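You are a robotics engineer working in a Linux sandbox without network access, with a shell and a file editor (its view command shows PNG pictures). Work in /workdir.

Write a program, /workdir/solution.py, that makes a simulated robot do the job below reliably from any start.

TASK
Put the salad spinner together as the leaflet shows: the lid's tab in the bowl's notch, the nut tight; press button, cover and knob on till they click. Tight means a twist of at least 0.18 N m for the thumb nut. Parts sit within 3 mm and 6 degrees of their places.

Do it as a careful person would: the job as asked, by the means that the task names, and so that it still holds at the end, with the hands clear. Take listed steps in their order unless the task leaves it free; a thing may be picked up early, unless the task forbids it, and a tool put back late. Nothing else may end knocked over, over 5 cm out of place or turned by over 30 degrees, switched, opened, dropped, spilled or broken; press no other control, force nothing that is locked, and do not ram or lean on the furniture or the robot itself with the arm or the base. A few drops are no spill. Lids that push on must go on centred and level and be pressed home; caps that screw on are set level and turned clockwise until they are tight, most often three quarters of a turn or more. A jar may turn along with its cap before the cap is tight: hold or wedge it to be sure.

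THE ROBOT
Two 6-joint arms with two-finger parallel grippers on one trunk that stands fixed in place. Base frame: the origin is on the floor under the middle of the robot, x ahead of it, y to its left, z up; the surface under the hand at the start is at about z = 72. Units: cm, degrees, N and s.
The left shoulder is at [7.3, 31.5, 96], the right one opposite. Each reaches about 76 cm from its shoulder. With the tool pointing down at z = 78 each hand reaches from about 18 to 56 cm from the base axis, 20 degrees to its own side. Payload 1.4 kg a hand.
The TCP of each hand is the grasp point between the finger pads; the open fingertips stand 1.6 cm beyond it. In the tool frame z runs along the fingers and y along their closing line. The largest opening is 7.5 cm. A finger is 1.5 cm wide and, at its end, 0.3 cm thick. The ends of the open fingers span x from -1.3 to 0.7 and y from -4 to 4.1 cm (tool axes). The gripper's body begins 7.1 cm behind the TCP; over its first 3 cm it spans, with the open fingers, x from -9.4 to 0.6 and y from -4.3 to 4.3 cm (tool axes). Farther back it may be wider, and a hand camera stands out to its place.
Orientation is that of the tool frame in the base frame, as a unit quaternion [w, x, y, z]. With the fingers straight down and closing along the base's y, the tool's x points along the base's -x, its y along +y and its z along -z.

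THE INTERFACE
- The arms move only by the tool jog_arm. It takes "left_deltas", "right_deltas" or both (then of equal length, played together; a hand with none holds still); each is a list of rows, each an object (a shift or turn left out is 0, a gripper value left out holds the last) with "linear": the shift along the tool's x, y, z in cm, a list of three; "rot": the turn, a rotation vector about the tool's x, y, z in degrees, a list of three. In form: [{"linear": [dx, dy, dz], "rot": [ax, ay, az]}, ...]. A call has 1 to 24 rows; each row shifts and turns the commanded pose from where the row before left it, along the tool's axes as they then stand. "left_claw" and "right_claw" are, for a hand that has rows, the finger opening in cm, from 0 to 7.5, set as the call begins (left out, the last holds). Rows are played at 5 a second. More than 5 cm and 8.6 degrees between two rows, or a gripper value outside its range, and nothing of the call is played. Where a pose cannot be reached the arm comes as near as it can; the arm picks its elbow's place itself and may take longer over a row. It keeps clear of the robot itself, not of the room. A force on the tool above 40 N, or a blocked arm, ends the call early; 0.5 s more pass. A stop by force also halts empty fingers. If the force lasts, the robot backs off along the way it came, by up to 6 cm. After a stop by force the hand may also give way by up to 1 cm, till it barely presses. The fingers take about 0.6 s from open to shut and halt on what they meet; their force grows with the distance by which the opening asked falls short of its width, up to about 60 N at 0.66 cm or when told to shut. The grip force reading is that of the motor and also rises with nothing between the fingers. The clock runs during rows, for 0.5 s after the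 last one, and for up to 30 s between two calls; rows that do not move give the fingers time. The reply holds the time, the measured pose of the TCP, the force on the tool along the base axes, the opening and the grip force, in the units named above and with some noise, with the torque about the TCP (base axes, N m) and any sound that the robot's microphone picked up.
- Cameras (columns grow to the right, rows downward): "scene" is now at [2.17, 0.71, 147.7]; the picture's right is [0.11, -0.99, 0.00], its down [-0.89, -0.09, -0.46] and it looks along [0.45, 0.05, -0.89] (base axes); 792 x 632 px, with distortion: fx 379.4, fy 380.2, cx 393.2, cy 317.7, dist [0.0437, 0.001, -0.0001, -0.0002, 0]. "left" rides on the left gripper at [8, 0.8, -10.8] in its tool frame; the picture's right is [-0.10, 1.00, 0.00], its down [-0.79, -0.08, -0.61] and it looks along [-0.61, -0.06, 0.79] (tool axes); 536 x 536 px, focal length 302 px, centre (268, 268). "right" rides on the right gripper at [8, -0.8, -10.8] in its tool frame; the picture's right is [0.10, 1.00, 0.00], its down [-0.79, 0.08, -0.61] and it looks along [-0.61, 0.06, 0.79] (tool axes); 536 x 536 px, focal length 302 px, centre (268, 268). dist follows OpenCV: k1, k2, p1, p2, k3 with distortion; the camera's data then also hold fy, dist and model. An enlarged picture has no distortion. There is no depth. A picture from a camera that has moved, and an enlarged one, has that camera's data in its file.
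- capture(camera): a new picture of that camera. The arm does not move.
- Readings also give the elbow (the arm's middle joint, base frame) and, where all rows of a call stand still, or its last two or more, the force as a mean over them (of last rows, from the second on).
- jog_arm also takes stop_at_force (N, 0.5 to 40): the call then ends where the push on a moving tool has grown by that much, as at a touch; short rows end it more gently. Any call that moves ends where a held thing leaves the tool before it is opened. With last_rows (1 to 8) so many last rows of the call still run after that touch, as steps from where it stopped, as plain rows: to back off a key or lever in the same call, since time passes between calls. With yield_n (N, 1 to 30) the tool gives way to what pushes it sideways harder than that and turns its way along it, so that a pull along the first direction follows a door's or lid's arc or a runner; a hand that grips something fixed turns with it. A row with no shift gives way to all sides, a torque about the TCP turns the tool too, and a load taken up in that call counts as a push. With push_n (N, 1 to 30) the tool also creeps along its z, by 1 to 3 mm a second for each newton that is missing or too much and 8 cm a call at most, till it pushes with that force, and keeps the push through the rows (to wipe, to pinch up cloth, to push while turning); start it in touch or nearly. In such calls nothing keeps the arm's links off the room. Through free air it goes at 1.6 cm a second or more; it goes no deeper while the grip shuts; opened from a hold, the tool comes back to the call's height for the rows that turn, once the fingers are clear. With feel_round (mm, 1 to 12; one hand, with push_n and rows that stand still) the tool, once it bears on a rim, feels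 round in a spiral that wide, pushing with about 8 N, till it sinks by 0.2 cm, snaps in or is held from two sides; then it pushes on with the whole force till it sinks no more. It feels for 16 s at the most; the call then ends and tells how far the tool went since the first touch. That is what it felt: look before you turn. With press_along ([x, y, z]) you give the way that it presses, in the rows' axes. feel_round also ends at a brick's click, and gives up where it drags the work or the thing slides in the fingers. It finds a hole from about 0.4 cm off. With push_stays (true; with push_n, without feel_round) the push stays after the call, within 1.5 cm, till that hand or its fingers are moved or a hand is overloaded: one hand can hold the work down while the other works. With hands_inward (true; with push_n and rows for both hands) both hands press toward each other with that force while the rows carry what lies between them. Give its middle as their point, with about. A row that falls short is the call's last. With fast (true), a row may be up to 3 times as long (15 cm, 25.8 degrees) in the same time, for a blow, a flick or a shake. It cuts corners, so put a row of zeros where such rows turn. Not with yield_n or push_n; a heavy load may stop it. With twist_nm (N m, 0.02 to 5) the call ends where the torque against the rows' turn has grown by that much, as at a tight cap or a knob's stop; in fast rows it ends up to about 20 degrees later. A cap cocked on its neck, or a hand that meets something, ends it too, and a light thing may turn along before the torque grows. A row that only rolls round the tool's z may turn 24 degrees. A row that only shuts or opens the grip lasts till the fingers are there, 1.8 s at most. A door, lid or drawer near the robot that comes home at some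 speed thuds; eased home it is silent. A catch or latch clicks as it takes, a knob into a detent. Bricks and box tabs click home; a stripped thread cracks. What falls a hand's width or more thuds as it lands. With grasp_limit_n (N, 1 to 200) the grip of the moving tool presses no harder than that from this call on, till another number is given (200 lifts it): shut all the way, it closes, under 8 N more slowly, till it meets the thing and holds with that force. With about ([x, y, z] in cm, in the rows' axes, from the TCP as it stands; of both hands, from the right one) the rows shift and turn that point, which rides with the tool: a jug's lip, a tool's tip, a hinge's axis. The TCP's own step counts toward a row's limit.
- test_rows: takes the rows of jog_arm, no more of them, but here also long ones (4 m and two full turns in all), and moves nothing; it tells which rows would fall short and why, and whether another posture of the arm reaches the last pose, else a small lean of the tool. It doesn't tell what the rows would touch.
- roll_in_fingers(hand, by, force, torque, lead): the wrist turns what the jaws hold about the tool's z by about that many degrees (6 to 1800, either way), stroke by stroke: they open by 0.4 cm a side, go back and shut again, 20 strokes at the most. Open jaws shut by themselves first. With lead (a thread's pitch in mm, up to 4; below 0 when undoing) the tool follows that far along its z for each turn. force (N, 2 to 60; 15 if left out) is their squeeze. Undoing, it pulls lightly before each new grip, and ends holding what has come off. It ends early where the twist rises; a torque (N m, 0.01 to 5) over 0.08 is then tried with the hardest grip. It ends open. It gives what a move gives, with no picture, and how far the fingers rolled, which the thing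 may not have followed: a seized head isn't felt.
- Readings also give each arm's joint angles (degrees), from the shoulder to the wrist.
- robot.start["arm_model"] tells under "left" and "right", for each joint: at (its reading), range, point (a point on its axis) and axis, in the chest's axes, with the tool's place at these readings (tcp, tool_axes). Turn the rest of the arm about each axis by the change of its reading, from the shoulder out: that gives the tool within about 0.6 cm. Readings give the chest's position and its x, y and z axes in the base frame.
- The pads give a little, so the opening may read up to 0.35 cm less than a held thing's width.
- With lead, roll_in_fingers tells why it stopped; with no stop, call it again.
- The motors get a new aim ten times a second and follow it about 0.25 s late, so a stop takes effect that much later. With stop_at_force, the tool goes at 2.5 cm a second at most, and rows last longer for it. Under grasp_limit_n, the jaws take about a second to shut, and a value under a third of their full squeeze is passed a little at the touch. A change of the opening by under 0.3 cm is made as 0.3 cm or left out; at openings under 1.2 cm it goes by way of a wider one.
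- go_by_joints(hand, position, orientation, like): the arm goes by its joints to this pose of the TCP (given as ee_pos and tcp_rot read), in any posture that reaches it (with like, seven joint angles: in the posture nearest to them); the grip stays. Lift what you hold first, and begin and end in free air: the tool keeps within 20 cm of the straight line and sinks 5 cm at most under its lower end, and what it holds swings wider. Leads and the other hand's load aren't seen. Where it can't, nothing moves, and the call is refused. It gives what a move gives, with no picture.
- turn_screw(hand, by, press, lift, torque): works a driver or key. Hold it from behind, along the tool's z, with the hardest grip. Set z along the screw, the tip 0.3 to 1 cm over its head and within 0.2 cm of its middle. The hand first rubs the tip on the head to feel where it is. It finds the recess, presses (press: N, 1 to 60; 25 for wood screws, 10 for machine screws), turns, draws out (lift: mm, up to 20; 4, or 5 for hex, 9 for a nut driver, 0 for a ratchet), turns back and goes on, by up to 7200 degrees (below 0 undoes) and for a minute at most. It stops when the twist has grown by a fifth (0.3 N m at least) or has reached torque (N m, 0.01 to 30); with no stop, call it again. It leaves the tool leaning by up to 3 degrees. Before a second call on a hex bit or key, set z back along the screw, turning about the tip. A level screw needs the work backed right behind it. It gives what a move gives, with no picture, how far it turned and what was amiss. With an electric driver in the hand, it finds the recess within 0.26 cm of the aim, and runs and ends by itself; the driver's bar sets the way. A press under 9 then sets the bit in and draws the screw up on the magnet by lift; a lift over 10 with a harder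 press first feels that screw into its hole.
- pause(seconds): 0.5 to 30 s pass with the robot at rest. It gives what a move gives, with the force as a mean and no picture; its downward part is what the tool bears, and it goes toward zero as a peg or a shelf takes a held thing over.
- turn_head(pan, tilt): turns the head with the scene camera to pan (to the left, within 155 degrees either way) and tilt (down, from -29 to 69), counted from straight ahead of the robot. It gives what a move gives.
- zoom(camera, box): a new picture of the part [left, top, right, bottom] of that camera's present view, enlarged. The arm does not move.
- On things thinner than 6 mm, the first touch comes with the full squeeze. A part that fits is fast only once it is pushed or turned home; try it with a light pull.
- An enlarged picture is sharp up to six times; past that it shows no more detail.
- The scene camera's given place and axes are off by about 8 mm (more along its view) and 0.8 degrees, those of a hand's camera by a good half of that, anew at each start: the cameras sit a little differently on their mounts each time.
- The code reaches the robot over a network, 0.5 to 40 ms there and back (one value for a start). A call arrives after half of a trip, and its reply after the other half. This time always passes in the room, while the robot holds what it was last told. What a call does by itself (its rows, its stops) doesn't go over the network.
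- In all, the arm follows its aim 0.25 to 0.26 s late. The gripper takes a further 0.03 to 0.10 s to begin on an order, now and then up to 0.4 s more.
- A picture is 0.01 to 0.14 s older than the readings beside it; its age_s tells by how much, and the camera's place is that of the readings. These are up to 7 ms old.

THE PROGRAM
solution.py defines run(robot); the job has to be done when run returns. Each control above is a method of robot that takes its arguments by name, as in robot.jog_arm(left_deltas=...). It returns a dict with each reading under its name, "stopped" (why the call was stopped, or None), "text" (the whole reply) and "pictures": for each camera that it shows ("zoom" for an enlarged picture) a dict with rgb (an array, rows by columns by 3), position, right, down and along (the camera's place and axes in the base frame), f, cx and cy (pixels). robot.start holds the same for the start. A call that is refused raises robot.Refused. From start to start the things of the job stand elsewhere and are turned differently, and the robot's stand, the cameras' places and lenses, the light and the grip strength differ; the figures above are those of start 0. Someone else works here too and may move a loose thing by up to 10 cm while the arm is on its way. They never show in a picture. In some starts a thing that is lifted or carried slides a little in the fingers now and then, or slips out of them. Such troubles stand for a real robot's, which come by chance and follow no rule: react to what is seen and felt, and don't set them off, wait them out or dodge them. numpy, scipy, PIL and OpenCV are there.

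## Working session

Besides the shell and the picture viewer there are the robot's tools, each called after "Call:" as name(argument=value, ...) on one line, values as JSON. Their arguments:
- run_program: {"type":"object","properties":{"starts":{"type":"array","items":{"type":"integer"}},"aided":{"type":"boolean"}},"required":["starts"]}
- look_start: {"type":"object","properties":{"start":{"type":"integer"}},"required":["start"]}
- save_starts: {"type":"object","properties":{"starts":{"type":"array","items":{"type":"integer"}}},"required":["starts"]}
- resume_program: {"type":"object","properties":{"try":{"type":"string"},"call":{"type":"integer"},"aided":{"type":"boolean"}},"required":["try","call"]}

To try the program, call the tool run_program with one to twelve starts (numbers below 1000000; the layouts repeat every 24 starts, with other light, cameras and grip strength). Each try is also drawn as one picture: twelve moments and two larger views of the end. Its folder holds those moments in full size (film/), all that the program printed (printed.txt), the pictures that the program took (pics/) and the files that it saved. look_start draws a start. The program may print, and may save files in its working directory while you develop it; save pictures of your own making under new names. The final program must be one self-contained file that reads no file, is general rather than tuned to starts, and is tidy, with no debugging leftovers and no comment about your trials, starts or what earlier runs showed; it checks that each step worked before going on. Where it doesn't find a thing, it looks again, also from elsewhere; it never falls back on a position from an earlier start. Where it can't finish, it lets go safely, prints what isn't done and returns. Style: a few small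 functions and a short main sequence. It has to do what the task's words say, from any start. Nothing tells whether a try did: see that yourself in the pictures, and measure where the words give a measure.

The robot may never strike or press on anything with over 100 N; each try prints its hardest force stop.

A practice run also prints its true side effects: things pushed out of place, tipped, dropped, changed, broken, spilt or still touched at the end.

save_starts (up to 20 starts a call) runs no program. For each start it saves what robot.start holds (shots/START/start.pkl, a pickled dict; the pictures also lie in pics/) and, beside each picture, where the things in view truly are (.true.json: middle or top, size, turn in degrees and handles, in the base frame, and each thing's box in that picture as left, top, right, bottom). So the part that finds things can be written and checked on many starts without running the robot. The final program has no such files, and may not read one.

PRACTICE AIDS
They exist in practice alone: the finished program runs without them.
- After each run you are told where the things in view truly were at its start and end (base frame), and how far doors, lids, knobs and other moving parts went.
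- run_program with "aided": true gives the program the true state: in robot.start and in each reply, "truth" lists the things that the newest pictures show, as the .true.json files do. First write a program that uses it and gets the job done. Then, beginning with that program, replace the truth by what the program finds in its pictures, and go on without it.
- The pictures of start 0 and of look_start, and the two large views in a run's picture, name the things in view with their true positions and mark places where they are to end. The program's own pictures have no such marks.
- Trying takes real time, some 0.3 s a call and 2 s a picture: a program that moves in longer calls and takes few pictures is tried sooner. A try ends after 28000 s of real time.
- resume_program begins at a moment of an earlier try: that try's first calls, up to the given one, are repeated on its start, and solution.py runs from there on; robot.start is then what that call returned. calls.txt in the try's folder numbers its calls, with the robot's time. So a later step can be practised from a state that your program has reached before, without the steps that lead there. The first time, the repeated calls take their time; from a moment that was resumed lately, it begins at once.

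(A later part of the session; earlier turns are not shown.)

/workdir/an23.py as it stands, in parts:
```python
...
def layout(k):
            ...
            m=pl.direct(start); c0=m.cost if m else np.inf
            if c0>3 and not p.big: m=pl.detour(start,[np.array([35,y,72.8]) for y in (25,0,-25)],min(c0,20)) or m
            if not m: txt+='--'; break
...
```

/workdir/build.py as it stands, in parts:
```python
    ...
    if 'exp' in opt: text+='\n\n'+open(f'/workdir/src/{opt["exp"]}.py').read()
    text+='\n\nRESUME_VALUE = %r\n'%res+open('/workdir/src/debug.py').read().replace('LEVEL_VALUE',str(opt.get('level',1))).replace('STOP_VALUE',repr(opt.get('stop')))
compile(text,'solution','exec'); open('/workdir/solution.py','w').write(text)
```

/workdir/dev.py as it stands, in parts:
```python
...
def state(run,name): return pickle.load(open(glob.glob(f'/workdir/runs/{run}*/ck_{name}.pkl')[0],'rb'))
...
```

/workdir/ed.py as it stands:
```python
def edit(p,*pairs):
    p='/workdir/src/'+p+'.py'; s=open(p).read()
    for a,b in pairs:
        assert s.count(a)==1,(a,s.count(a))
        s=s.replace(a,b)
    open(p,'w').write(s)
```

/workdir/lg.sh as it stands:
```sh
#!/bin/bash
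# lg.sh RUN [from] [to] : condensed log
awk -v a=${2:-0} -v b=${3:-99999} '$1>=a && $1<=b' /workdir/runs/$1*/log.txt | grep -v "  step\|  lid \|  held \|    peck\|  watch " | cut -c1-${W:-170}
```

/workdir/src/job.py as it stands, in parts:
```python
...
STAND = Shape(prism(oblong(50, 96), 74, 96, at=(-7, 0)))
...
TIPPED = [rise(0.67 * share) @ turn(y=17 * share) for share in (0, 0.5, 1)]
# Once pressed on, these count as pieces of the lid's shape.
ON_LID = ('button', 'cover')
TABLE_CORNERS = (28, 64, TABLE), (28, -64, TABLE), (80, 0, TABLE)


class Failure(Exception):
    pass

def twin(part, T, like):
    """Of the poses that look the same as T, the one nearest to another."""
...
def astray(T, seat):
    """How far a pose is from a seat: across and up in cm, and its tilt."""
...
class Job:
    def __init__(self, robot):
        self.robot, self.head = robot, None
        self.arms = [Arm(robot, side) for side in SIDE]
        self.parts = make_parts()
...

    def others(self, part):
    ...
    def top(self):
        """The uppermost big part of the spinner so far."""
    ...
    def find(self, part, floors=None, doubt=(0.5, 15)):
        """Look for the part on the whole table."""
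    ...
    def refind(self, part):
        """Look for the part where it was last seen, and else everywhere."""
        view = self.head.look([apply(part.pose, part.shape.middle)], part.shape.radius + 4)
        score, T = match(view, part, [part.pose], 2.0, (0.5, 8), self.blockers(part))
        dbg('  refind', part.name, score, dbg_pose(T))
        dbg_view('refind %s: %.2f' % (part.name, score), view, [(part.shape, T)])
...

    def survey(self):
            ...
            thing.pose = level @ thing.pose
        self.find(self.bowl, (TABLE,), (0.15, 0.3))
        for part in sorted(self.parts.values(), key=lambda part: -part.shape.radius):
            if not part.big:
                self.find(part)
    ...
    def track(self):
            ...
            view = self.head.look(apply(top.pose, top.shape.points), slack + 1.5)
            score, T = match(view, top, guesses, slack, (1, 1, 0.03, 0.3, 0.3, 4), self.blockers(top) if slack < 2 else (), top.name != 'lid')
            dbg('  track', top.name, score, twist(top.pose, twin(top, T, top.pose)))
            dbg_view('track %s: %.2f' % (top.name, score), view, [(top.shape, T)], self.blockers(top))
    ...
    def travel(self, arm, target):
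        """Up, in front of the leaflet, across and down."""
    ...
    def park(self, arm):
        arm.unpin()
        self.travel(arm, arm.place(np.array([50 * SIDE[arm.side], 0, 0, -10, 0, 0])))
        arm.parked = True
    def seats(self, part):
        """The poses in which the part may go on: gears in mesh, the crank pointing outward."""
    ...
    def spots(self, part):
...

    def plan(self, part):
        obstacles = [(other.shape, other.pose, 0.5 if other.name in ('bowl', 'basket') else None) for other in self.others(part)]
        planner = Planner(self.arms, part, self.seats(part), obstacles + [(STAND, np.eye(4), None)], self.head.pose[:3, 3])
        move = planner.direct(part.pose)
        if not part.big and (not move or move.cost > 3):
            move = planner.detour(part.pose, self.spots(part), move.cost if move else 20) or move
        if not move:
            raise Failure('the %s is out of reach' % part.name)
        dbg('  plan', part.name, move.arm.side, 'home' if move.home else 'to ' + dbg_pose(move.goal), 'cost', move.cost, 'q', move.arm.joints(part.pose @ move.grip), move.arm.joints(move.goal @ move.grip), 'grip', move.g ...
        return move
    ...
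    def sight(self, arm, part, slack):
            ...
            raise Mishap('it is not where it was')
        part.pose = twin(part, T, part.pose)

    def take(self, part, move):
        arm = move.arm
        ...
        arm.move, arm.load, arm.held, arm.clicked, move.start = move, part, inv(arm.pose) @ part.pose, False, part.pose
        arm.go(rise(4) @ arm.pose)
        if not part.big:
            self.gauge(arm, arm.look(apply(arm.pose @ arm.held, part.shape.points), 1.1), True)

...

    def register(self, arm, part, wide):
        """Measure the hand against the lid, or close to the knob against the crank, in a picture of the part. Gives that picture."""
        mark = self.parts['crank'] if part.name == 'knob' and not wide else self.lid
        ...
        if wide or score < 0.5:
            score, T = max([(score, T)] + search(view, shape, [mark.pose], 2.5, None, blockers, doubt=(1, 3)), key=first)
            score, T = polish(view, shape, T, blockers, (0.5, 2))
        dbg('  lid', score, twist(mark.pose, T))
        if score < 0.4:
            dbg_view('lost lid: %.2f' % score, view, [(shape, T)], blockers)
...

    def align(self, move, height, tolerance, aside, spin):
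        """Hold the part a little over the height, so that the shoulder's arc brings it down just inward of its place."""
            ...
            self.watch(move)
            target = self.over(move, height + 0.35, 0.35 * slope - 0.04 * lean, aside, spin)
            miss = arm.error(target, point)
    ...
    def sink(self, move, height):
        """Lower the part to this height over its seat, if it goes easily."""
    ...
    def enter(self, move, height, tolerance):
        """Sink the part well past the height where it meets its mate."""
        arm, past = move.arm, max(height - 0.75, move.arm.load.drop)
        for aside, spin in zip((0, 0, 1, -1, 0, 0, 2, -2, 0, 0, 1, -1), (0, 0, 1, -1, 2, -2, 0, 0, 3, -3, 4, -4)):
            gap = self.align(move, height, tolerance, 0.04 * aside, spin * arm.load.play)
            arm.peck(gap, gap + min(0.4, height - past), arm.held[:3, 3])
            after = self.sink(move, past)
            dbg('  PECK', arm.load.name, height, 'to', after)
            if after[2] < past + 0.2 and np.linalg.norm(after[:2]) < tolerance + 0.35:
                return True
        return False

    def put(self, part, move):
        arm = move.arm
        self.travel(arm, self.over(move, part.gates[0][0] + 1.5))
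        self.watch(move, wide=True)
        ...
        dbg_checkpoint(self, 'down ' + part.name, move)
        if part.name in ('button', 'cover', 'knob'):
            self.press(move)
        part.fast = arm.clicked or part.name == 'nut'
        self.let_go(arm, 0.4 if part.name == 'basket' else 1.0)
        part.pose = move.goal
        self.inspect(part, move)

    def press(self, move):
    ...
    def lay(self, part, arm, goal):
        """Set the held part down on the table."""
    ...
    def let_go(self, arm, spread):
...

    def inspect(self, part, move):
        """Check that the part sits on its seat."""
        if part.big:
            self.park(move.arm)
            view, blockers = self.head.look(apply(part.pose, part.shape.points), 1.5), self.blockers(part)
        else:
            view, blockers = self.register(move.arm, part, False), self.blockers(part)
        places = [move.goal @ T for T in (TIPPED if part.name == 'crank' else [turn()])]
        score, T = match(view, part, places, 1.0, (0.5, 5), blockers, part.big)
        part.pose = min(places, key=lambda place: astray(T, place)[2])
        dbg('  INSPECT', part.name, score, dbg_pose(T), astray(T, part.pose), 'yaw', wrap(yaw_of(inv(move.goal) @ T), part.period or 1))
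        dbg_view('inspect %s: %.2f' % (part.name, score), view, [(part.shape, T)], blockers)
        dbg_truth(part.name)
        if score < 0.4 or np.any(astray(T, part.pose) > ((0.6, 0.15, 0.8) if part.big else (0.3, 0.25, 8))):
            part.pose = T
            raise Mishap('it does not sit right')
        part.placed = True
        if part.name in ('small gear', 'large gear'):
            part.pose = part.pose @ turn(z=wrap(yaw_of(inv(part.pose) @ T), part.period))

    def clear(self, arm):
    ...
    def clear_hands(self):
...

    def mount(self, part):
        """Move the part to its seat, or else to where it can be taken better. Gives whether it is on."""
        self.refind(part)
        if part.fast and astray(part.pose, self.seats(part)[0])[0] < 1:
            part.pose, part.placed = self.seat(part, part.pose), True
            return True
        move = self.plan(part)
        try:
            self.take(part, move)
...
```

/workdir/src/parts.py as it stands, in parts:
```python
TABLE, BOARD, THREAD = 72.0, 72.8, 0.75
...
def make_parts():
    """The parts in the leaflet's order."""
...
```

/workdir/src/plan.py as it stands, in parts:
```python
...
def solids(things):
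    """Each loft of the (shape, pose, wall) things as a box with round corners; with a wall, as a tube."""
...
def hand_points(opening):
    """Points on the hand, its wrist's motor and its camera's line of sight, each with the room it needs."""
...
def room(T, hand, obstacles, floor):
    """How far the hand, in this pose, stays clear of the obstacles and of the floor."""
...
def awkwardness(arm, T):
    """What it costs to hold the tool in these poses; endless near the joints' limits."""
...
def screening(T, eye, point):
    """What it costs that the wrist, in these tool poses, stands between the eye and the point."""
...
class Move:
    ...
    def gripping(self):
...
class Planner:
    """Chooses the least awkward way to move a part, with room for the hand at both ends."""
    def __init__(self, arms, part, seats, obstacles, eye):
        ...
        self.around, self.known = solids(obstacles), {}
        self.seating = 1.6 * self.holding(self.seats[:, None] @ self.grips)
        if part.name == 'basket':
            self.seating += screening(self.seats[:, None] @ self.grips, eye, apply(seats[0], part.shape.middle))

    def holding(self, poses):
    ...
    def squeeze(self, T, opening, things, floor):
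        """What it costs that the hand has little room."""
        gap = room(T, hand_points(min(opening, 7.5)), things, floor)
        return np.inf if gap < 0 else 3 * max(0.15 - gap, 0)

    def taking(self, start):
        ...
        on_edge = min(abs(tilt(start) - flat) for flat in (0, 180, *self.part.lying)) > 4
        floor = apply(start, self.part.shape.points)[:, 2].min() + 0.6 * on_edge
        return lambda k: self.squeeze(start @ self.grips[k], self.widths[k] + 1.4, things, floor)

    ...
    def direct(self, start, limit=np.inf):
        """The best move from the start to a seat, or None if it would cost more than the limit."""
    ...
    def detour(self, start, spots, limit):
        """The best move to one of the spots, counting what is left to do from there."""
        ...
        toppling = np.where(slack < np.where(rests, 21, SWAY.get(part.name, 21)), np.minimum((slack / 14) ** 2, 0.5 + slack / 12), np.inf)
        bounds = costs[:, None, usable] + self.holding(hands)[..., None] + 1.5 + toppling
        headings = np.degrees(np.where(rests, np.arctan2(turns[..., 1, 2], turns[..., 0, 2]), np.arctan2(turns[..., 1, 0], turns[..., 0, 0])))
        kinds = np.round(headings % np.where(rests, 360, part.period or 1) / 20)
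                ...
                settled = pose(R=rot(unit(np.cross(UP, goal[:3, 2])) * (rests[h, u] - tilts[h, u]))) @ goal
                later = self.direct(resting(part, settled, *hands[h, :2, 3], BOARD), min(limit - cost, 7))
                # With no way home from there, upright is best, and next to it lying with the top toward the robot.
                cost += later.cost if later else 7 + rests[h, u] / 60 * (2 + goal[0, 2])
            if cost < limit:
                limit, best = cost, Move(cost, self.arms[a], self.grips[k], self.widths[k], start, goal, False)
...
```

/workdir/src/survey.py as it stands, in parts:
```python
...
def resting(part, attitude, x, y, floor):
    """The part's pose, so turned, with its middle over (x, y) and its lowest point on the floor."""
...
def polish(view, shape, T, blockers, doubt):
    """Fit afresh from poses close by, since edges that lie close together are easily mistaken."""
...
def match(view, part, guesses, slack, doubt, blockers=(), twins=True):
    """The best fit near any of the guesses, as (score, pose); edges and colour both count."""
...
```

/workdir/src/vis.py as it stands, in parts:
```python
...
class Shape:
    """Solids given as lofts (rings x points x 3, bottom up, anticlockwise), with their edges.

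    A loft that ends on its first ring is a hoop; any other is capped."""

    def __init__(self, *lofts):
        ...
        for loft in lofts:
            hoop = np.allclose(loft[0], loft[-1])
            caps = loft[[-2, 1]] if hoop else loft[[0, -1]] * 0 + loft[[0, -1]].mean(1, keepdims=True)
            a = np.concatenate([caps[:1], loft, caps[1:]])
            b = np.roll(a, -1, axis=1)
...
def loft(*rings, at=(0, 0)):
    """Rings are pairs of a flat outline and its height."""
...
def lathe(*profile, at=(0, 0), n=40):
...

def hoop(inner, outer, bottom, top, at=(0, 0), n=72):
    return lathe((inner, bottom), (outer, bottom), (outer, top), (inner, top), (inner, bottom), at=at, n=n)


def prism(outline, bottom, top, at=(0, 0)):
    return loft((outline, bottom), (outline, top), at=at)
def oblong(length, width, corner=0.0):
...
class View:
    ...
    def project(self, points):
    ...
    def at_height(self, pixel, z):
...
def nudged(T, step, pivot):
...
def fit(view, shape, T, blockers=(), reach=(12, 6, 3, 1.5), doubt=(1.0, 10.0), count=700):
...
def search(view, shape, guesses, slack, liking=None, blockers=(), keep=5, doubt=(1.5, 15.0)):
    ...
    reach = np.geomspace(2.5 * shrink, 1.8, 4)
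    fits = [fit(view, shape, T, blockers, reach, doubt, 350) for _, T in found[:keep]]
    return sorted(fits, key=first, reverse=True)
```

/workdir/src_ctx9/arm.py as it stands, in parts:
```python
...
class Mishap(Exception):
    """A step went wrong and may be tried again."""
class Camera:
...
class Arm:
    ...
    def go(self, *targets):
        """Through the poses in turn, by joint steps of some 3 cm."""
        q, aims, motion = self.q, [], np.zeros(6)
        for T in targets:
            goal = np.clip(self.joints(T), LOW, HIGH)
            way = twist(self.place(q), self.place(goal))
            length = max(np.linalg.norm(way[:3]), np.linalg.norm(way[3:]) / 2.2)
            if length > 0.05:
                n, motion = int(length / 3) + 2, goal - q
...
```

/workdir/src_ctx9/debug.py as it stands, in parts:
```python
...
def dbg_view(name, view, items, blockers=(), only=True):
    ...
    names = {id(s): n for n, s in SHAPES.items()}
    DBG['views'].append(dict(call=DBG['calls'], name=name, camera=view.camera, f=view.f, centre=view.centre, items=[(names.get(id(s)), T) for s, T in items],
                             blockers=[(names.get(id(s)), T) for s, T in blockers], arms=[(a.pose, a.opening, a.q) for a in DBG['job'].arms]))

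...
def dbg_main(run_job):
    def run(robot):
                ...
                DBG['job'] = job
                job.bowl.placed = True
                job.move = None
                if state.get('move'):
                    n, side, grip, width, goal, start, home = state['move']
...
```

```bash
cd /workdir && cp -r src src_ctx10 && python - <<'E'
from ed import edit
edit('vis',
("""    fits = [fit(view, shape, T, blockers, reach, doubt, 350) for _, T in found[:keep]]
""","""    fits = [fit(view, shape, T, blockers, reach, doubt, 350) for T in [T for _, T in found[:keep]] + guesses[:1]]
"""),
('''def hoop(inner, outer, bottom, top, at=(0, 0), n=72):
    return lathe((inner, bottom), (outer, bottom), (outer, top), (inner, top), (inner, bottom), at=at, n=n)


''',''),
('''    """Solids given as lofts (rings x points x 3, bottom up, anticlockwise), with their edges.

    A loft that ends on its first ring is a hoop; any other is capped."""
''','''    """Solids given as capped lofts (rings x points x 3, bottom up, anticlockwise), with their edges."""
'''),
("""            hoop = np.allclose(loft[0], loft[-1])
            caps = loft[[-2, 1]] if hoop else loft[[0, -1]] * 0 + loft[[0, -1]].mean(1, keepdims=True)
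""","""            caps = loft[[0, -1]].mean(1, keepdims=True).repeat(loft.shape[1], axis=1)
"""))
edit('plan',
("""        self.seating = 1.6 * self.holding(self.seats[:, None] @ self.grips)
        if part.name == 'basket':
            self.seating += screening(self.seats[:, None] @ self.grips, eye, apply(seats[0], part.shape.middle))
""","""        hands = self.seats[:, None] @ self.grips
        self.seating = 1.6 * self.holding(hands)
        if part.name == 'basket':
            self.seating += screening(hands, eye, apply(seats[0], part.shape.middle))
        if not part.big and part.name != 'cover':
            # The hand camera of a hand that leans far sees the lid too much from the side.
            self.seating += (np.maximum(np.degrees(np.arccos(np.clip(-hands[..., 2, 2], -1, 1))) - 41, 0) / 7) ** 2
        self.plenty = 7 + min(self.seating.min(), 20)
"""),
('''        """What it costs that the hand has little room."""
        gap = room(T, hand_points(min(opening, 7.5)), things, floor)
        return np.inf if gap < 0 else 3 * max(0.15 - gap, 0)
''','''        """What it costs that the hand has little room; it may brush a thing only as a last resort."""
        gap = room(T, hand_points(min(opening, 7.5)), things, floor)
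        return np.inf if gap < -0.4 else 8 - 20 * gap if gap < 0 else 3 * max(0.15 - gap, 0)
'''),
("""        floor = apply(start, self.part.shape.points)[:, 2].min() + 0.6 * on_edge
""","""        floor = min(apply(start, self.part.shape.points)[:, 2].min() + 0.6 * on_edge, BOARD + 2)
"""),
("""        bounds = costs[:, None, usable] + self.holding(hands)[..., None] + 1.5 + toppling
""","""        # A part is laid on its side only on its way to standing upright.
        upright = tilt(start) < (100 if part.name == 'cover' else 45)
        toppling[upright & (rests > 0)] = np.inf
        bounds = costs[:, None, usable] + self.holding(hands)[..., None] + 1.5 + toppling
"""),
("""min(limit - cost, 7))
                # With no way home from there, upright is best, and next to it lying with the top toward the robot.
                cost += later.cost if later else 7 + rests[h, u] / 60 * (2 + goal[0, 2])
""","""min(limit - cost, self.plenty))
                # With no way home from there, upright is best, and next to it lying with the top toward the robot.
                cost += later.cost if later else self.plenty + rests[h, u] / 60 * (2 + goal[0, 2]) + 6 * upright
"""))
edit('arm',
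("""        q, aims, motion = self.q, [], np.zeros(6)
        for T in targets:
""","""        q, aims, motion = self.q, [], np.zeros(6)
        short = twist(self.place(np.clip(self.joints(targets[-1]), LOW, HIGH)), targets[-1])
        if np.linalg.norm(short[:3]) > 4 or np.linalg.norm(short[3:]) > 20:
            raise Mishap('the %s cannot reach there' % self.name)
        for T in targets:
"""))
edit('job',
("""ON_LID = ('button', 'cover')
""","""ON_LID = ('button', 'cover')
CLICKING = ('button', 'cover', 'knob')
# Where to try next if a part does not go on: cm inward, cm aside, and the turn as a multiple of its play.
TRIALS = [(0, 0, 0), (0.06, 0, 0), (0.03, 0.04, 1), (0.03, -0.04, -1), (0.15, 0, 2), (-0.06, 0, -2), (0.06, 0.08, 0), (0.06, -0.08, 0),
          (0.25, 0, 3), (0, 0, -3)]
"""),
("""        score, T = match(view, part, [part.pose], 2.0, (0.5, 8), self.blockers(part))
        dbg('  refind'""","""        score, T = match(view, part, [part.pose], 2.0, (0.5, 8), self.blockers(part), False)
        dbg('  refind'"""),
("""        self.find(self.bowl, (TABLE,), (0.15, 0.3))
""","""        self.find(self.bowl, (TABLE,), (0.15, 0.3))
        self.facing = yaw_of(self.bowl.pose)
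"""),
("        self.robot, self.head = robot, None\n","        self.robot, self.head, self.facing = robot, None, None\n"),
("""            score, T = match(view, top, guesses, slack, (1, 1, 0.03, 0.3, 0.3, 4), self.blockers(top) if slack < 2 else (), top.name != 'lid')
""","""            doubt, blockers = (1, 1, 0.03, 0.3, 0.3, 4), self.blockers(top) if slack < 2 else ()
            score, T = match(view, top, guesses, slack, doubt, blockers, top is not self.lid)
            level = pose(view.at_height(view.project(T[:3, 3])[0], top.pose[2, 3])) @ turn(z=yaw_of(T))
            score, T = fit(view, top.shape, level, blockers, (6, 3, 1.8), doubt) if abs(T[2, 3] - top.pose[2, 3]) > 0.4 else (score, T)
"""),
("""    def plan(self, part):
        obstacles = [(other.shape, other.pose, 0.5 if other.name in ('bowl', 'basket') else None) for other in self.others(part)]
        planner = Planner(self.arms, part, self.seats(part), obstacles + [(STAND, np.eye(4), None)], self.head.pose[:3, 3])
        move = planner.direct(part.pose)
        if not part.big and (not move or move.cost > 3):
            move = planner.detour(part.pose, self.spots(part), move.cost if move else 20) or move
        if not move:
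            raise Failure('the %s is out of reach' % part.name)
""","""    def planner(self, part, goals):
        obstacles = [(other.shape, other.pose, 0.5 if other.name in ('bowl', 'basket') else None) for other in self.others(part)]
        return Planner(self.arms, part, goals, obstacles + [(STAND, np.eye(4), None)], self.head.pose[:3, 3])

    def plan(self, part):
        planner = self.planner(part, self.seats(part))
        move = planner.direct(part.pose)
        if not part.big and (not move or move.cost > 3):
            move = planner.detour(part.pose, self.spots(part), move.cost if move else planner.plenty + 25) or move
        if not move:
            raise Mishap('it is out of reach')
"""),
("""        part.pose = twin(part, T, part.pose)

    def take(""","""        before, part.pose = part.pose, twin(part, T, part.pose)
        if np.linalg.norm(twist(before, part.pose)[3:]) > 25:
            raise Mishap('it lies otherwise than it seemed')

    def take("""),
("""        arm.go(rise(4) @ arm.pose)
        if not part.big:
""","""        (arm.go if move.start[2, 3] < 78 else arm.slide)(rise(4) @ arm.pose)
        if not part.big:
"""),
("""    def register(self, arm, part, wide):
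""","""    def register(self, arm, part, wide, again=True):
"""),
("""            score, T = max([(score, T)] + search(view, shape, [mark.pose], 2.5, None, blockers, doubt=(1, 3)), key=first)
            score, T = polish(view, shape, T, blockers, (0.5, 2))
        dbg('  lid', score, twist(mark.pose, T))
""","""            guesses = [mark.pose @ turn(z=a) for a in ((0, -8, 8) if wide else (0,))]
            score, T = max([(score, T)] + search(view, shape, guesses, 2.5, None, blockers, doubt=(1, 3)), key=first)
            score, T = polish(view, shape, T, blockers, (0.5, 2))
        dbg('  lid', score, twist(mark.pose, T))
        if score < 0.48 and again and not wide:
            self.register(arm, part, True)
            return self.register(arm, part, False, False)
"""),
("    def align(self, move, height, tolerance, aside, spin):","    def align(self, move, height, tolerance, inward, aside, spin):"),
("0.35 * slope - 0.04 * lean, aside, spin)","0.35 * slope - 0.04 * lean - inward, aside, spin)"),
("""        arm, past = move.arm, max(height - 0.75, move.arm.load.drop)
        for aside, spin in zip((0, 0, 1, -1, 0, 0, 2, -2, 0, 0, 1, -1), (0, 0, 1, -1, 2, -2, 0, 0, 3, -3, 4, -4)):
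            gap = self.align(move, height, tolerance, 0.04 * aside, spin * arm.load.play)
            arm.peck(gap, gap + min(0.4, height - past), arm.held[:3, 3])
            after = self.sink(move, past)
""","""        arm, past, shim = move.arm, max(height - 0.75, move.arm.load.drop), move.arm.shim
        for inward, aside, spin in TRIALS:
            gap = self.align(move, height, tolerance, inward, aside, spin * arm.load.play)
            arm.peck(gap, gap + min(0.4, height - past), arm.held[:3, 3])
            after = self.sink(move, past)
            if past + 0.2 <= after[2] < height - 0.3:
                after = self.sink(move, past)
"""),
("""                return True
        return False

    def put(""","""                return True
            if abs(yaw_of(arm.shim @ inv(shim))) > 8:
                raise Mishap('it drags the spinner round')
        return False

    def put("""),
("""        if part.name in ('button', 'cover', 'knob'):
            self.press(move)""","""        if part.name in CLICKING:
            self.press(move)"""),
("""        part.pose = move.goal
        self.inspect(part, move)
""","""        if part.big:
            self.park(arm)
        if not self.inspect(part, arm, move.goal):
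            raise Mishap('it does not sit right')
"""),
("""    def inspect(self, part, move):
        \"\"\"Check that the part sits on its seat.\"\"\"
        if part.big:
            self.park(move.arm)
            view, blockers = self.head.look(apply(part.pose, part.shape.points), 1.5), self.blockers(part)
        else:
            view, blockers = self.register(move.arm, part, False), self.blockers(part)
        places = [move.goal @ T for T in (TIPPED if part.name == 'crank' else [turn()])]
""","""    def inspect(self, part, arm, seat):
        \"\"\"Whether the part sits on its seat, as the scene camera shows a big one and the hand camera a small one.\"\"\"
        part.pose = seat
        view = self.head.look(apply(seat, part.shape.points), 1.5) if part.big else self.register(arm, part, False)
        places, blockers = [seat @ T for T in (TIPPED if part.name == 'crank' else [turn()])], self.blockers(part)
"""),
("wrap(yaw_of(inv(move.goal) @ T), part.period or 1))","wrap(yaw_of(inv(seat) @ T), part.period or 1))"),
("""        if score < 0.4 or np.any(astray(T, part.pose) > ((0.6, 0.15, 0.8) if part.big else (0.3, 0.25, 8))):
            part.pose = T
            raise Mishap('it does not sit right')
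        part.placed = True
        if part.name in ('small gear', 'large gear'):
            part.pose = part.pose @ turn(z=wrap(yaw_of(inv(part.pose) @ T), part.period))
""","""        part.placed = bool(score > 0.4 and np.all(astray(T, part.pose) < ((0.6, 0.15, 0.8) if part.big else (0.3, 0.25, 8))))
        if not part.placed:
            part.pose = T
        elif part.name in ('small gear', 'large gear'):
            part.pose = part.pose @ turn(z=wrap(yaw_of(inv(part.pose) @ T), part.period))
        return part.placed

    def recheck(self, part):
        \"\"\"Whether a part that has come to lie at its seat is on after all.\"\"\"
        seat, arm = self.seat(part, part.pose), self.arms[int(self.bowl.pose[1, 3] < 0)]
        if np.any(astray(part.pose, seat) > (1.2, 1.5, 25)) or part.name in CLICKING and not part.fast:
            return False
        if part.fast:
            part.pose, part.placed = seat, True
            return True
        if not part.big:
            self.travel(arm, hand_pose(self.lid.pose[:3, 3] + (-2, 0, 10), -35 * SIDE[arm.side], 35))
            self.register(arm, part, True)
        return self.inspect(part, arm, seat)
"""),
("""            arm.unpin()
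            self.lay(part, arm, move.start""","""            if astray(arm.pose @ arm.held, move.goal)[0] < 1.5:
                arm.slide(rise(4) @ arm.pose, free=False)
            arm.unpin()
            self.lay(part, arm, move.start"""),
("""        self.refind(part)
        if part.fast and astray(part.pose, self.seats(part)[0])[0] < 1:
            part.pose, part.placed = self.seat(part, part.pose), True
            return True
        move = self.plan(part)
""","""        self.refind(part)
        if self.recheck(part) or self.lid.placed and self.swivel(self.lid):
            return part.placed
        self.clear_hands()
        move = self.plan(part)
"""),
("""    def mount(self, part):
""","""    def swivel(self, lid):
        \"\"\"Turn the spinner by the lid's boss, if it has come far round or the hands would hardly reach the cover's seat. Gives whether it did.\"\"\"
        def effort(T):
            cover = self.parts['cover']
            return 0 if cover.placed else min(awkwardness(arm, T @ pose(cover.seat) @ cover.grips[0]).min() for arm in self.arms)

        goals = [(pose(lid.pose[:3, 3] - (back, 0, 0)) @ turn(z=self.facing + a), back / 2 + abs(a) / 25) for back in (0, 2, 4) for a in range(-15, 16, 5)]
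        goal = min(goals, key=lambda item: effort(item[0]) + item[1])[0]
        needed = effort(lid.pose) > max(3.2, effort(goal) + 1) or abs(wrap(yaw_of(lid.pose) - self.facing)) > 22
        dbg('  swivel', needed, effort(lid.pose), effort(goal), dbg_pose(goal))
        move = needed and self.planner(lid, [goal]).direct(lid.pose)
        if not move:
            return False
        arm, way = move.arm, twist(lid.pose, goal)
        dbg('  swivel', arm.side, move.cost, move.grip[:3, 3], arm.joints(lid.pose @ move.grip))
        arm.grip(move.width + 1.8)
        self.travel(arm, rise(6) @ lid.pose @ move.grip)
        for height in (2.5, 0.3):
            self.register(arm, lid, True)
            arm.slide(rise(height) @ lid.pose @ move.grip)
        self.register(arm, lid, True)
        arm.settle(lid.pose @ move.grip, [0.15, 0.12, 0.15, 2.5, 2.5, 2.5], tries=4)
        arm.relax()
        arm.grip(0)
        dbg('  gripped', arm.opening, 'want', move.width, arm.error(lid.pose @ move.grip))
        if move.gripping():
            path = arm.joints(np.array([nudged(lid.pose, way * share, lid.pose[:3, 3]) @ arm.pose_on(lid) for share in np.linspace(0, 1, 9)]))
            for q in path[1:]:
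                arm.send(arm.bearing(q, 3, TIP, path[-1] - path[0]))
                dbg('  slid', arm.q - q, DBG['moves'][-1]['ft_force'])
        self.let_go(arm, 1.2)
        return True

    def mount(self, part):
"""),
("nudged(lid.pose, way * share, lid.pose[:3, 3]) @ arm.pose_on(lid)","nudged(arm.pose, way * share, lid.pose[:3, 3])"),
)
s=open('src/debug.py').read()
s=s.replace("                job.bowl.placed = True\n","                job.bowl.placed = True\n                job.facing = state.get('facing', -89.0)\n").replace("name=name,\n","name=name, facing=job.facing,\n")
open('src/debug.py','w').write(s)
E
grep -n "hoop" src/*.py; python build.py resume=052_start44/button stop=crank
```

```text
resume try 052_start44 call 542
```

```bash
cd /workdir && python - <<'E'
from ed import edit
edit('job',
("""        if self.recheck(part) or self.lid.placed and self.swivel(self.lid):
""","""        if self.lid.placed and self.swivel(self.lid) or self.recheck(part):
"""))
E
python build.py resume=052_start44/button stop=crank
```

```text
resume try 052_start44 call 542
```

Call:
resume_program(try="052_start44", call=542)

```text
start 44: the program ran to its end; ended at 741 s after 181 calls; force stops 0; side effects: none; picture: runs/053_start44/film.png
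truly, at the start (base frame, cm): spinner basket middle [63.0, -29.5, 76.5], turned -92.0 degrees; drive plate middle [71.1, -52.3, 75.2], turned 148.0 degrees; spinner lid middle [64.4, 18.4, 76.0], turned -80.0 degrees; bearing bush middle [45.3, 6.5, 72.7], turned -85.0 degrees; small gear middle [49.2, 15.2, 73.6], turned -80.0 degrees; large gear middle [43.0, 20.1, 74.2], turned 89.0 degrees; crank arm middle [42.2, -39.0, 73.9], turned -121.0 degrees; brake button middle [49.8, 31.4, 74.0], turned 135.0 degrees; gear cover middle [42.0, -12.6, 73.6], turned -78.0 degrees; thumb nut middle [41.9, -52.1, 73.2], turned 113.0 degrees; crank knob middle [55.0, 35.3, 74.0], turned 162.0 degrees; right drying board middle [58.0, -39.3, 72.4], turned -92.0 degrees
truly, at the end (base frame, cm): spinner basket middle [59.5, -6.2, 76.6], turned -82.0 degrees; spinner lid middle [59.3, -6.2, 84.4], turned -100.0 degrees; small gear middle [59.5, -6.2, 83.9], turned -99.0 degrees; large gear middle [59.0, -9.6, 84.8], turned -10.0 degrees; crank arm middle [58.4, -12.5, 86.8], turned -102.0 degrees; brake button middle [60.5, -0.3, 83.5], turned 91.0 degrees; gear cover middle [59.1, -8.2, 83.8], turned -100.0 degrees; thumb nut middle [41.9, -52.1, 73.2], turned 113.0 degrees; crank knob middle [55.0, 35.3, 74.0], turned 162.0 degrees
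stopped early
real time 517 s, cpu 35 s, calls 723
```

```bash
cd /workdir && W=220 ./lg.sh 053 540 730 | grep -v align
```

```text
 543    0   track lid 0.83 [ 0.    0.01 -0.   -0.01  0.03 -0.05]
 544    0   refind cover 0.93 (40.97 -12.79 72.05 t0.2 y-78.4)
 544    0   swivel True 17.72 1.47 (58.86 -7.28 82.29 t0.0 y-104.0)
 544    0   swivel right 2.50 [-5.77 -0.85  1.66] [ 31.98  50.29 -17.08 -79.48 -11.61 -11.66]
 558  581   gripped 2.88 want 3.00 [-0.11 -0.04 -0.18  1.44 -2.15  0.94]
 559  581   slid [0.06 0.11 0.   0.44 1.06 0.65] [-4.3, -2.7, 3.3]
 560  582   slid [-0.   -0.21  0.54  0.3   1.48  1.01] [-6.1, -3.3, 4.3]
 561  583   slid [ 0.11  0.08 -0.21  1.16  1.7   0.88] [-6.2, -4.1, 4.1]
 562  584   slid [ 0.11 -0.03 -0.07  1.16  2.19  1.15] [-6.0, -3.5, 4.5]
 563  584   slid [ 0.24 -0.35  0.52  0.88  2.26  1.15] [-6.1, -4.4, 4.0]
 564  585   slid [ 0.27 -0.24  0.33  1.01  2.21  0.96] [-6.3, -3.9, 4.6]
 565  586   slid [ 0.32 -0.23  0.32  0.96  2.32  0.99] [-6.2, -4.4, 4.4]
 566  587   slid [ 0.46 -0.03 -0.08  1.26  2.23  0.73] [-6.6, -3.7, 3.3]
 574  599   track lid 0.77 [ -0.43   0.85  -0.03   0.    -0.04 -13.72]
 575  599   refind cover 0.92 (40.96 -12.78 72.07 t0.1 y-78.3)
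 575  599   swivel False 1.77 1.34 (58.43 -6.43 82.29 t0.0 y-104.0)
 576  599   plan cover right home cost 5.80 q [ 14.08  42.6   15.85 -62.21  42.86  85.58] [ 15.16  57.33 -36.1  -46.62  37.62  54.03] grip [ 0.88 -0.    2.66]
 581  611   sight cover 0.91 (41.17 -12.72 72.13 t2.4 y-77.1) [ 0.39 -0.   -0.28  2.11 -1.33  1.23]
 585  615   sight cover 0.87 (41.15 -13.01 72.07 t2.4 y-77.3) [-0.02 -0.29 -0.06  0.06  0.03 -0.14]
 590  619   sight cover 0.86 (41.02 -13.01 72.08 t2.4 y-77.3) [-0.13  0.    0.01  0.01  0.05 -0.03]
 590  619   at grip [ 0.04  0.   -0.09  1.66 -0.96 -0.29]
 592  624   gripped 5.76 want 5.80 [-0.1   0.06 -0.11  1.82 -0.64 -0.26]
 595  625 == checkpoint held cover real 386 cpu 15
 608  639   PECK cover 5.50 to [-0.3   0.16  3.76 -0.76 -1.14  0.04]
 616  644   PECK cover 2.60 to [-0.04  0.08  1.68 -1.21 -0.31 -0.02]
 633  655   PECK cover 1.75 to [-0.3  -0.15  0.55  0.4   1.01  0.38]
 647  664   PECK cover 0.60 to [0.06 0.01 0.18 1.53 0.57 0.34]
 652  667   down [0.06 0.01 0.18 1.55 0.55 0.34]
 652  667 == checkpoint down cover real 448 cpu 25
 653  668   press 3 [0.4, -0.7, 5.2] [-0.12, -0.09, -0.03] dq [ 0.01  0.23 -0.3   0.28 -0.01  0.1 ]
 654  669   press 6 [2.6, -0.4, 10.4] [-0.17, -0.08, -0.03] dq [ 0.02  0.34 -0.29  0.19 -0.1   0.1 ]
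 655  670   press 9 [-4.8, 0.7, 11.4] [-0.18, -0.15, -0.04] dq [ 0.02  0.33  0.02  0.2  -0.3   0.2 ]
 656  671   press 12 [1.5, 0.8, 15.8] [-0.28, -0.15, -0.12] dq [ 0.01  0.51 -0.09  0.2  -0.3   0.2 ]
 657  671    REPLY go_by_joints ['heard: snap']
 657  671   press 15 [-5.3, -0.1, 17.6] [-0.17, -0.76, -0.31] dq [ 0.05  0.59  0.15  0.3  -0.33  0.4 ]
 663  676   INSPECT cover 0.79 (58.05 -8.40 82.28 t0.1 y-101.2) [0.04 0.02 0.13] yaw -0.21
 666  685 == checkpoint cover real 467 cpu 27
 667  685   track lid 0.84 [ 0.03  0.02 -0.    0.01  0.02  0.94]
 668  685   refind crank 0.90 (42.65 -36.90 73.15 t13.4 y-121.7)
 668  685   swivel False 0 0 (58.46 -6.41 82.29 t0.0 y-89.0)
 668  685   plan crank right home cost 0.48 q [ -20.93   24.72   54.2  -117.8    10.05   13.92] [ 17.43  48.32 -31.73 -43.64  -0.7    0.92] grip [ 5.71 -0.37  2.59]
 672  692   sight crank 0.90 (42.69 -37.74 72.88 t13.7 y-119.7) [ 0.11 -0.92 -0.41 -1.16 -0.14  1.95]
 676  697   sight crank 0.91 (42.59 -38.01 72.82 t13.7 y-119.8) [-0.1  -0.27 -0.06  0.02 -0.03 -0.18]
 680  700   sight crank 0.89 (42.53 -37.91 72.78 t13.4 y-119.9) [-0.05  0.11 -0.03  0.21  0.24 -0.06]
 681  700   at grip [-0.11  0.05 -0.06  1.32 -0.24  0.27]
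 683  704   gripped 0.64 want 0.80 [-0.18  0.03 -0.13  1.19 -0.14  0.32]
 686  706 == checkpoint held crank real 482 cpu 30
 699  719   PECK crank 2.05 to [-0.09 -0.01  0.91 -1.02  0.34 -0.14]
 710  725   PECK crank 0.90 to [-0.17 -0.01  0.15 -0.93  1.24 -0.39]
 715  729   down [ 0.14  0.03  0.07 -0.7   0.59 -0.22]
 715  729 == checkpoint down crank real 508 cpu 33
 720  733   INSPECT crank 0.82 (57.93 -9.90 86.47 t18.2 y-101.7) [0.11 0.08 1.25] yaw -1.56
 723  741 == checkpoint crank real 517 cpu 35
```

```bash
cd /workdir && cat > an52.py <<'E'
from dev import *
import sys
from multiprocessing import Pool
class A(Arm):
    def __init__(s,side): s.side=side; s.offsets=np.zeros(9); s.shim=np.eye(4)
arms=[A('left'),A('right')]; P=make_parts(); ST=(Shape(prism(oblong(50, 96), 74, 96, at=(-7, 0))),np.eye(4),None)
def lean(G): return np.degrees(np.arccos(-G[2,2]))*np.sign(G[2,0]*-1)
def desc(m): return '%s%d/%d t%.0f'%(m.arm.side[0],lean(m.start@m.grip),lean(m.goal@m.grip),tilt(m.goal))
def case(args):
    name,seed=args; rng=np.random.default_rng(seed); t0=time.time()
    P['bowl'].pose=pose([55,rng.choice([8,3,-2,-7,-12]),72])@turn(z=-90); done=[P['bowl']]
    for n,p in list(P.items())[1:]:
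        if n==name: break
        p.pose=P[p.mate].pose@pose(p.seat); done.append(p)
    obs=[(q.shape,q.pose,0.5 if q.name in('bowl','basket') else None) for q in done]+[ST]
    seat=P[p.mate].pose@pose(p.seat); goals=[seat@turn(z=a) for a in range(0,360,p.period or 15)]
    S=solids(obs); tl=rng.choice([0,0,180,p.lying[0]]) if name!='knob' else 86
    while True:
        xy=seat[:2,3]+rng.normal(size=2)*2.5
        start=resting(p,turn(z=rng.uniform(0,360))@turn(y=tl),*xy,82.29)
        pts=np.c_[p.shape.points[::3],np.zeros(len(p.shape.points[::3]))]
        top=[o for o in obs]
        pts=np.r_[pts,[[*p.shape.middle,0]]]
        keep=apply(start,pts[:,:3])[:,2]>82.29+0.35
        if room(start,pts[keep],S,0)>0.02 and np.linalg.norm(xy-P['lid'].pose[:2,3])<8.7: break
    pl=Planner(arms,p,goals,obs,np.array([2,0,147.])); txt=''; rel=(inv(P['lid'].pose)@start)[:2,3]
    for it in range(4):
        m=pl.direct(start); c0=m.cost if m else np.inf
        if c0>3 and not p.big: m=pl.detour(start,[np.array([35,y,72.8]) for y in (25,0,-25)],c0 if m else pl.plenty+25) or m
        if not m: txt+='-- FAIL'; break
        if m.home: txt+='%s:%.1f'%(desc(m),m.cost); break
        txt+=desc(m)+'(%.0f %.1f)>'%(c0,m.cost); t=tilt(m.goal); rest=0 if t<45 or name=='crank' else p.lying[0]
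        start=resting(p,pose(R=rot(unit(np.cross(UP,m.goal[:3,2]))*(rest-t)))@m.goal,*apply(m.goal,p.shape.middle)[:2],72.8)
    return '%s y%d t%s at %s %3.0fs '%(name,P['bowl'].pose[1,3],tl,rel.round(1),time.time()-t0)+txt
if __name__=='__main__':
    with Pool(2) as pool:
        for l in pool.map(case,[(name,s) for name in sys.argv[1].split(',') for s in range(int(sys.argv[2]))],1): print(l)
E
time python an52.py "bush,small gear,large gear,button,nut,knob,crank" 8
```

```text
bush y-12 t180 at [1.8 2.4]   3s r29/-40 t110(inf 19.9)>l50/-30 t10(5 2.9)>r40/40 t0:0.6
bush y-2 t180 at [-1.1  2.3]   2s l45/-39 t95(inf 7.6)>r50/-30 t10(4 2.6)>l40/40 t0:0.3
bush y-12 t0 at [-2.9  4.5]   0s r35/35 t0:0.4
bush y-12 t0 at [-1.  -6.4]   0s r35/35 t0:0.4
bush y-7 t90 at [-0.7 -4.3]   2s l33/30 t90(19 5.8)>l-39/40 t10(3 2.7)>l40/40 t0:0.3
bush y-7 t90 at [ 1.3 -3.2]   1s l56/-29 t5(22 3.5)>l40/40 t0:0.6
bush y-2 t180 at [6.4 4.4]   2s r45/-40 t95(inf 8.4)>l50/-30 t10(5 2.6)>l34/35 t0:0.3
bush y-12 t180 at [1.2 3.4]   2s r34/-40 t105(inf 8.8)>l50/-30 t10(5 2.9)>r40/40 t0:0.6
small gear y-12 t180 at [1.8 2.4]   2s r25/-39 t115(inf 11.4)>l48/-30 t35(inf 5.9)>r40/40 t0:0.3
small gear y-2 t180 at [-2.5  3.2]   3s l40/-29 t110(inf 10.6)>l40/-40 t35(inf 6.8)>l35/35 t0:0.1
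small gear y-12 t0 at [-2.9  4.5]   0s r35/35 t0:0.5
small gear y-12 t0 at [-1.  -6.4]   0s r25/25 t0:0.2
small gear y-7 t113 at [-0.7 -4.4]   2s r64/-40 t10(47 9.6)>l39/40 t0:0.4
small gear y-7 t113 at [ 1.4 -3.1]   2s l64/-40 t10(inf 5.6)>r40/40 t0:0.4
small gear y-2 t180 at [6.4 4.4]   3s r35/-30 t115(inf 10.6)>r40/-39 t35(inf 7.0)>l40/40 t0:0.2
small gear y-12 t180 at [1.2 3.4]   3s r34/-30 t115(inf 10.7)>r48/-30 t35(inf 6.1)>r35/35 t0:0.2
large gear y-12 t180 at [ 2.6 -1.3]   3s r30/-30 t120(inf 12.1)>r47/-39 t35(inf 6.7)>r19/19 t0:0.1
large gear y-2 t180 at [0.9 3.2]   2s r40/-20 t120(inf 12.0)>r50/-40 t30(inf 6.5)>r29/29 t0:0.3
large gear y-12 t0 at [0.6 4.5]   0s r29/29 t0:0.1
large gear y-12 t0 at [ 2.4 -6.4]   0s r19/19 t0:0.2
large gear y-7 t120 at [ 2.  -4.6]   2s r-47/49 t25(34 7.8)>r25/25 t0:0.0
large gear y-7 t120 at [ 5.6 -3. ]   2s r-37/49 t35(inf 7.9)>r24/25 t0:0.1
large gear y-2 t180 at [ 3.8 -3.2]   2s r29/-29 t120(inf 12.0)>r50/-40 t30(inf 6.7)>r29/29 t0:0.5
large gear y-12 t180 at [4.7 3.4]   2s r29/-29 t120(inf 12.1)>r50/-40 t30(inf 6.7)>r20/20 t0:0.0
button y-12 t180 at [-4.2  2.4]   0s l50/-40 t90(inf 4.6)>l-35/40 t0:1.4
button y-2 t180 at [-5.6 -4.7]   1s l49/-40 t90(inf 4.6)>l-35/40 t0:1.4
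button y-12 t0 at [-5.  -1.3]   0s r29/29 t0:0.0
button y-12 t0 at [-3.8 -0.6]   0s r29/29 t0:0.1
button y-7 t73 at [-7.1 -4.5]   0s l35/19 t85(4 1.9)>l-32/40 t0:0.0
button y-7 t73 at [-4.2 -3. ]   1s l35/-40 t0(9 2.4)>l34/35 t0:0.0
button y-2 t180 at [0.4 4.4]   0s l55/-40 t85(inf 6.3)>l-35/40 t0:1.4
button y-12 t180 at [-4.8  3.4]   1s l50/-40 t90(inf 4.6)>l-35/40 t0:1.4
nut y-12 t180 at [3. 5.]   2s r29/-39 t110(inf 23.7)>l50/-30 t10(4 2.6)>r40/40 t0:0.1
nut y-2 t180 at [ 3.9 -4.7]   4s r45/-40 t95(inf 6.6)>l50/-30 t10(4 2.6)>r40/40 t0:0.2
nut y-12 t0 at [0.6 4.5]   1s -- FAIL
nut y-12 t0 at [ 2.4 -6.4]   0s r25/25 t0:0.0
nut y-7 t90 at [ 1.4 -5.1]   1s r56/50 t95(inf 16.7)>l-40/50 t0:2.5
nut y-7 t90 at [ 8.5 -0.6]   1s r42/40 t90(inf 19.9)>l-39/50 t0:2.8
nut y-2 t180 at [3.5 4.5]   1s r29/-40 t110(inf 29.5)>l50/-30 t10(4 2.6)>r40/40 t0:0.2
nut y-12 t180 at [ 8.1 -3.2]   4s r45/-40 t95(inf 6.5)>l50/-30 t10(4 2.6)>r40/40 t0:0.1
knob y-12 t86 at [ 6.9 -0.5]   1s r66/-19 t0(9 6.7)>r20/20 t0:0.0
knob y-2 t86 at [7.6 0.5]   1s r31/9 t85(inf 16.6)>r-41/45 t0:0.8
knob y-12 t86 at [7.6 3.9]   1s -- FAIL
knob y-12 t86 at [ 9.7 -3.3]   2s r-44/-40 t90(inf 8.4)>r-41/45 t0:2.1
knob y-7 t86 at [ 7.7 -5.5]   1s r34/30 t90(31 3.8)>r-41/45 t0:0.8
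knob y-7 t86 at [9.5 0.8]   2s r50/-20 t90(inf 21.9)>l46/-40 t0(3 2.2)>r40/40 t0:0.0
knob y-2 t86 at [8.5 2.2]   1s r72/39 t95(inf 25.1)>r-41/45 t0:0.8
knob y-12 t86 at [8.7 1.5]   2s r-30/-10 t90(20 8.3)>r-36/50 t0:2.5
crank y-12 t180 at [5.5 5.6]   0s -- FAIL
crank y-2 t180 at [ 1.3 -5.2]   1s r-70/49 t60(inf 28.3)>r24/25 t0:0.6
crank y-12 t0 at [0.1 5.8]   0s r30/30 t0:0.5
crank y-12 t0 at [ 3.5 -7.6]   1s r10/10 t0(5 3.5)>r19/19 t0:0.8
crank y-7 t90 at [ 2.2 -4.5]   1s r-20/40 t30(22 12.4)>r25/25 t0:2.5
crank y-7 t90 at [ 8.5 -1.2]   1s r19/49 t60(inf 12.1)>r19/19 t0:0.6
crank y-2 t180 at [ 4.3 -5.9]   1s l65/-50 t65(inf 12.9)>r40/40 t0:1.5
crank y-12 t180 at [9.1 1.6]   1s r65/-50 t65(inf 13.5)>r20/20 t0:0.3
real	0m39.474s
user	1m14.826s
sys	0m0.602s
```

```bash
cd /workdir && sed -i 's/min(c0,20))/c0 if m else pl.plenty+25)/' an23.py an42.py && sed -i 's/for _ in range(8):\n            done/X/' src/job.py && python - <<'E'
from ed import edit
edit('job',("""        for _ in range(8):
            done = False""","""        for _ in range(10):
            done = False"""))
E
time python an23.py | cut -c1-330; python build.py
```

```text
 0 y  8   2s basket=r40/40:0.2 cover=l45/45:5.8 knob=l42/-40(11)>r39/40:0.0
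 1 y  3   2s basket=r35/35:0.1 cover=l50/50:5.5 crank=r0/0(7)>l40/40:0.9 knob=l47/-40(inf)>r40/40:0.0
 2 y  3   3s basket=r35/35:0.1 bush=l2/-29(6)>l29/29:0.3 cover=l10/10(inf)>r50/50:4.9 crank=r0/0(3)>r29/29:0.6 knob=l9/-19(12)>l-41/45:1.7
 3 y -2   3s basket=r29/29:0.1 smallg=l5/-19(13)>l35/35:0.1 cover=r-35/-35:6.5 crank=r0/0(6)>r25/25:0.8 knob=l43/-40(inf)>r40/40:0.1
 4 y -7   2s basket=r25/25:0.0 cover=r-19/-19:5.7 knob=l38/40(inf)>r-41/45:1.4
 5 y  3   3s basket=r35/35:0.1 bush=l5/-29(6)>l29/29:0.3 cover=l50/50:5.6 crank=r19/0(8)>l40/40:0.9 knob=l42/-40(6)>r39/40:0.0
 6 y -2   1s basket=r29/29:0.1 cover=r-30/-35:5.7 crank=r25/25:2.8 knob=l45/-40(inf)>r39/40:0.1
 7 y-12   2s basket=r19/19:0.0 cover=r-17/-14:5.0 nut=r21/-10(5)>r25/25:0.0 knob=l38/40(inf)>r-41/45:1.4
 8 y-12   3s basket=r19/19:0.0 lid=l40/40:2.9 largeg=l0/0(5)>r19/19:0.0 cover=l40/40(19)>r-24/-25:4.8 knob=l38/40(inf)>r-41/45:1.4
 9 y  8   2s basket=r40/40:0.2 cover=l45/45:5.1 crank=r0/0(inf)>l40/40:1.2 knob=l39/40(inf)>r-41/45:1.4
10 y -2   5s basket=r30/29:0.0 bush=l-3/-29(15)>l35/35:0.3 button=l-30/50(inf)>l-33/40:0.1 cover=l9/0(11)>r50/50:4.1 crank=r0/0(4)>r25/25:0.5 knob=l45/-40(inf)>r39/40:0.1
11 y -2   3s basket=r30/29:0.1 cover=r-5/0(7)>r50/50:4.0 crank=r0/0(6)>r25/25:0.8 knob=l-37/50:4.4
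12 y  8  14s basket=r40/40:0.2 smallg=l-25/-19(inf)>l48/-30(inf)>l24/25:0.3 cover=l-35/-35:5.9 crank=r0/0(15)>l35/35:0.7 knob=l20/-19(34)>r46/-40(3)>r34/35:0.0
13 y -2   3s basket=r29/29:0.0 cover=l33/29(7)>r50/50:4.6 crank=r0/0(4)>r25/25:0.8 nut=r31/0(6)>r29/29:0.0 knob=l37/40(inf)>r-41/45:1.4
14 y-12   1s basket=r19/19:0.0 cover=r-17/-25:4.0 knob=l38/40(inf)>r-41/45:1.4
15 y-12   5s basket=r19/19:0.0 bush=l11/-29(4)>r40/40:0.6 largeg=l0/0(6)>r20/19:0.0 button=l-34/50(inf)>l-33/40:0.1 cover=r-26/-25:4.9 crank=r0/0(5)>r19/19:1.0 knob=l42/40(inf)>r-41/45:1.4
16 y  3   2s basket=r35/35:0.1 cover=l13/10(7)>l50/50:4.2 knob=l-13/-9(9)>l-41/45:1.1
17 y -2   2s basket=r25/25:0.1 cover=r3/0(7)>r50/50:4.0 nut=r24/-10(6)>r30/29:0.0 knob=l43/-40(inf)>r40/40:0.1
18 y -2   4s basket=r29/29:0.0 smallg=l43/9(13)>l35/35:0.3 cover=r45/45:5.9 crank=r10/0(5)>r25/25:0.6 knob=l46/-40(inf)>r39/40:0.1
19 y -7   4s basket=r25/25:0.0 lid=l50/50:2.2 bush=l34/10(inf)>l40/40:0.3 cover=r-19/-19(6)>r45/45:3.8 crank=r0/0(6)>r19/19:0.8 nut=r18/-10(5)>r25/25:0.0 knob=l41/40(inf)>r-41/45:1.4
20 y -7   2s basket=r25/25:0.0 drivep=r55/55:3.4 cover=r-40/-40:7.8 nut=r17/-10(5)>r25/25:0.0 knob=l-37/40(7)>r25/25:0.0
21 y  8   3s basket=r40/40:0.2 cover=r-13/-10(7)>l44/45:4.4 crank=r0/0(9)>r35/35:1.1 knob=l45/-40(7)>r39/40:0.0
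22 y  3   2s basket=r35/35:0.1 cover=r50/50:5.2 nut=r16/-10(8)>r35/35:0.0 knob=l40/40(23)>r-36/50:2.1
23 y  3   4s basket=r35/35:0.1 bush=l1/-29(6)>l29/29:0.3 cover=r35/29(inf)>l49/50:4.8 crank=r0/0(7)>r29/29:1.1 knob=l21/40(17)>r-36/50:2.1
real	0m43.544s
user	1m17.594s
sys	0m2.499s
```

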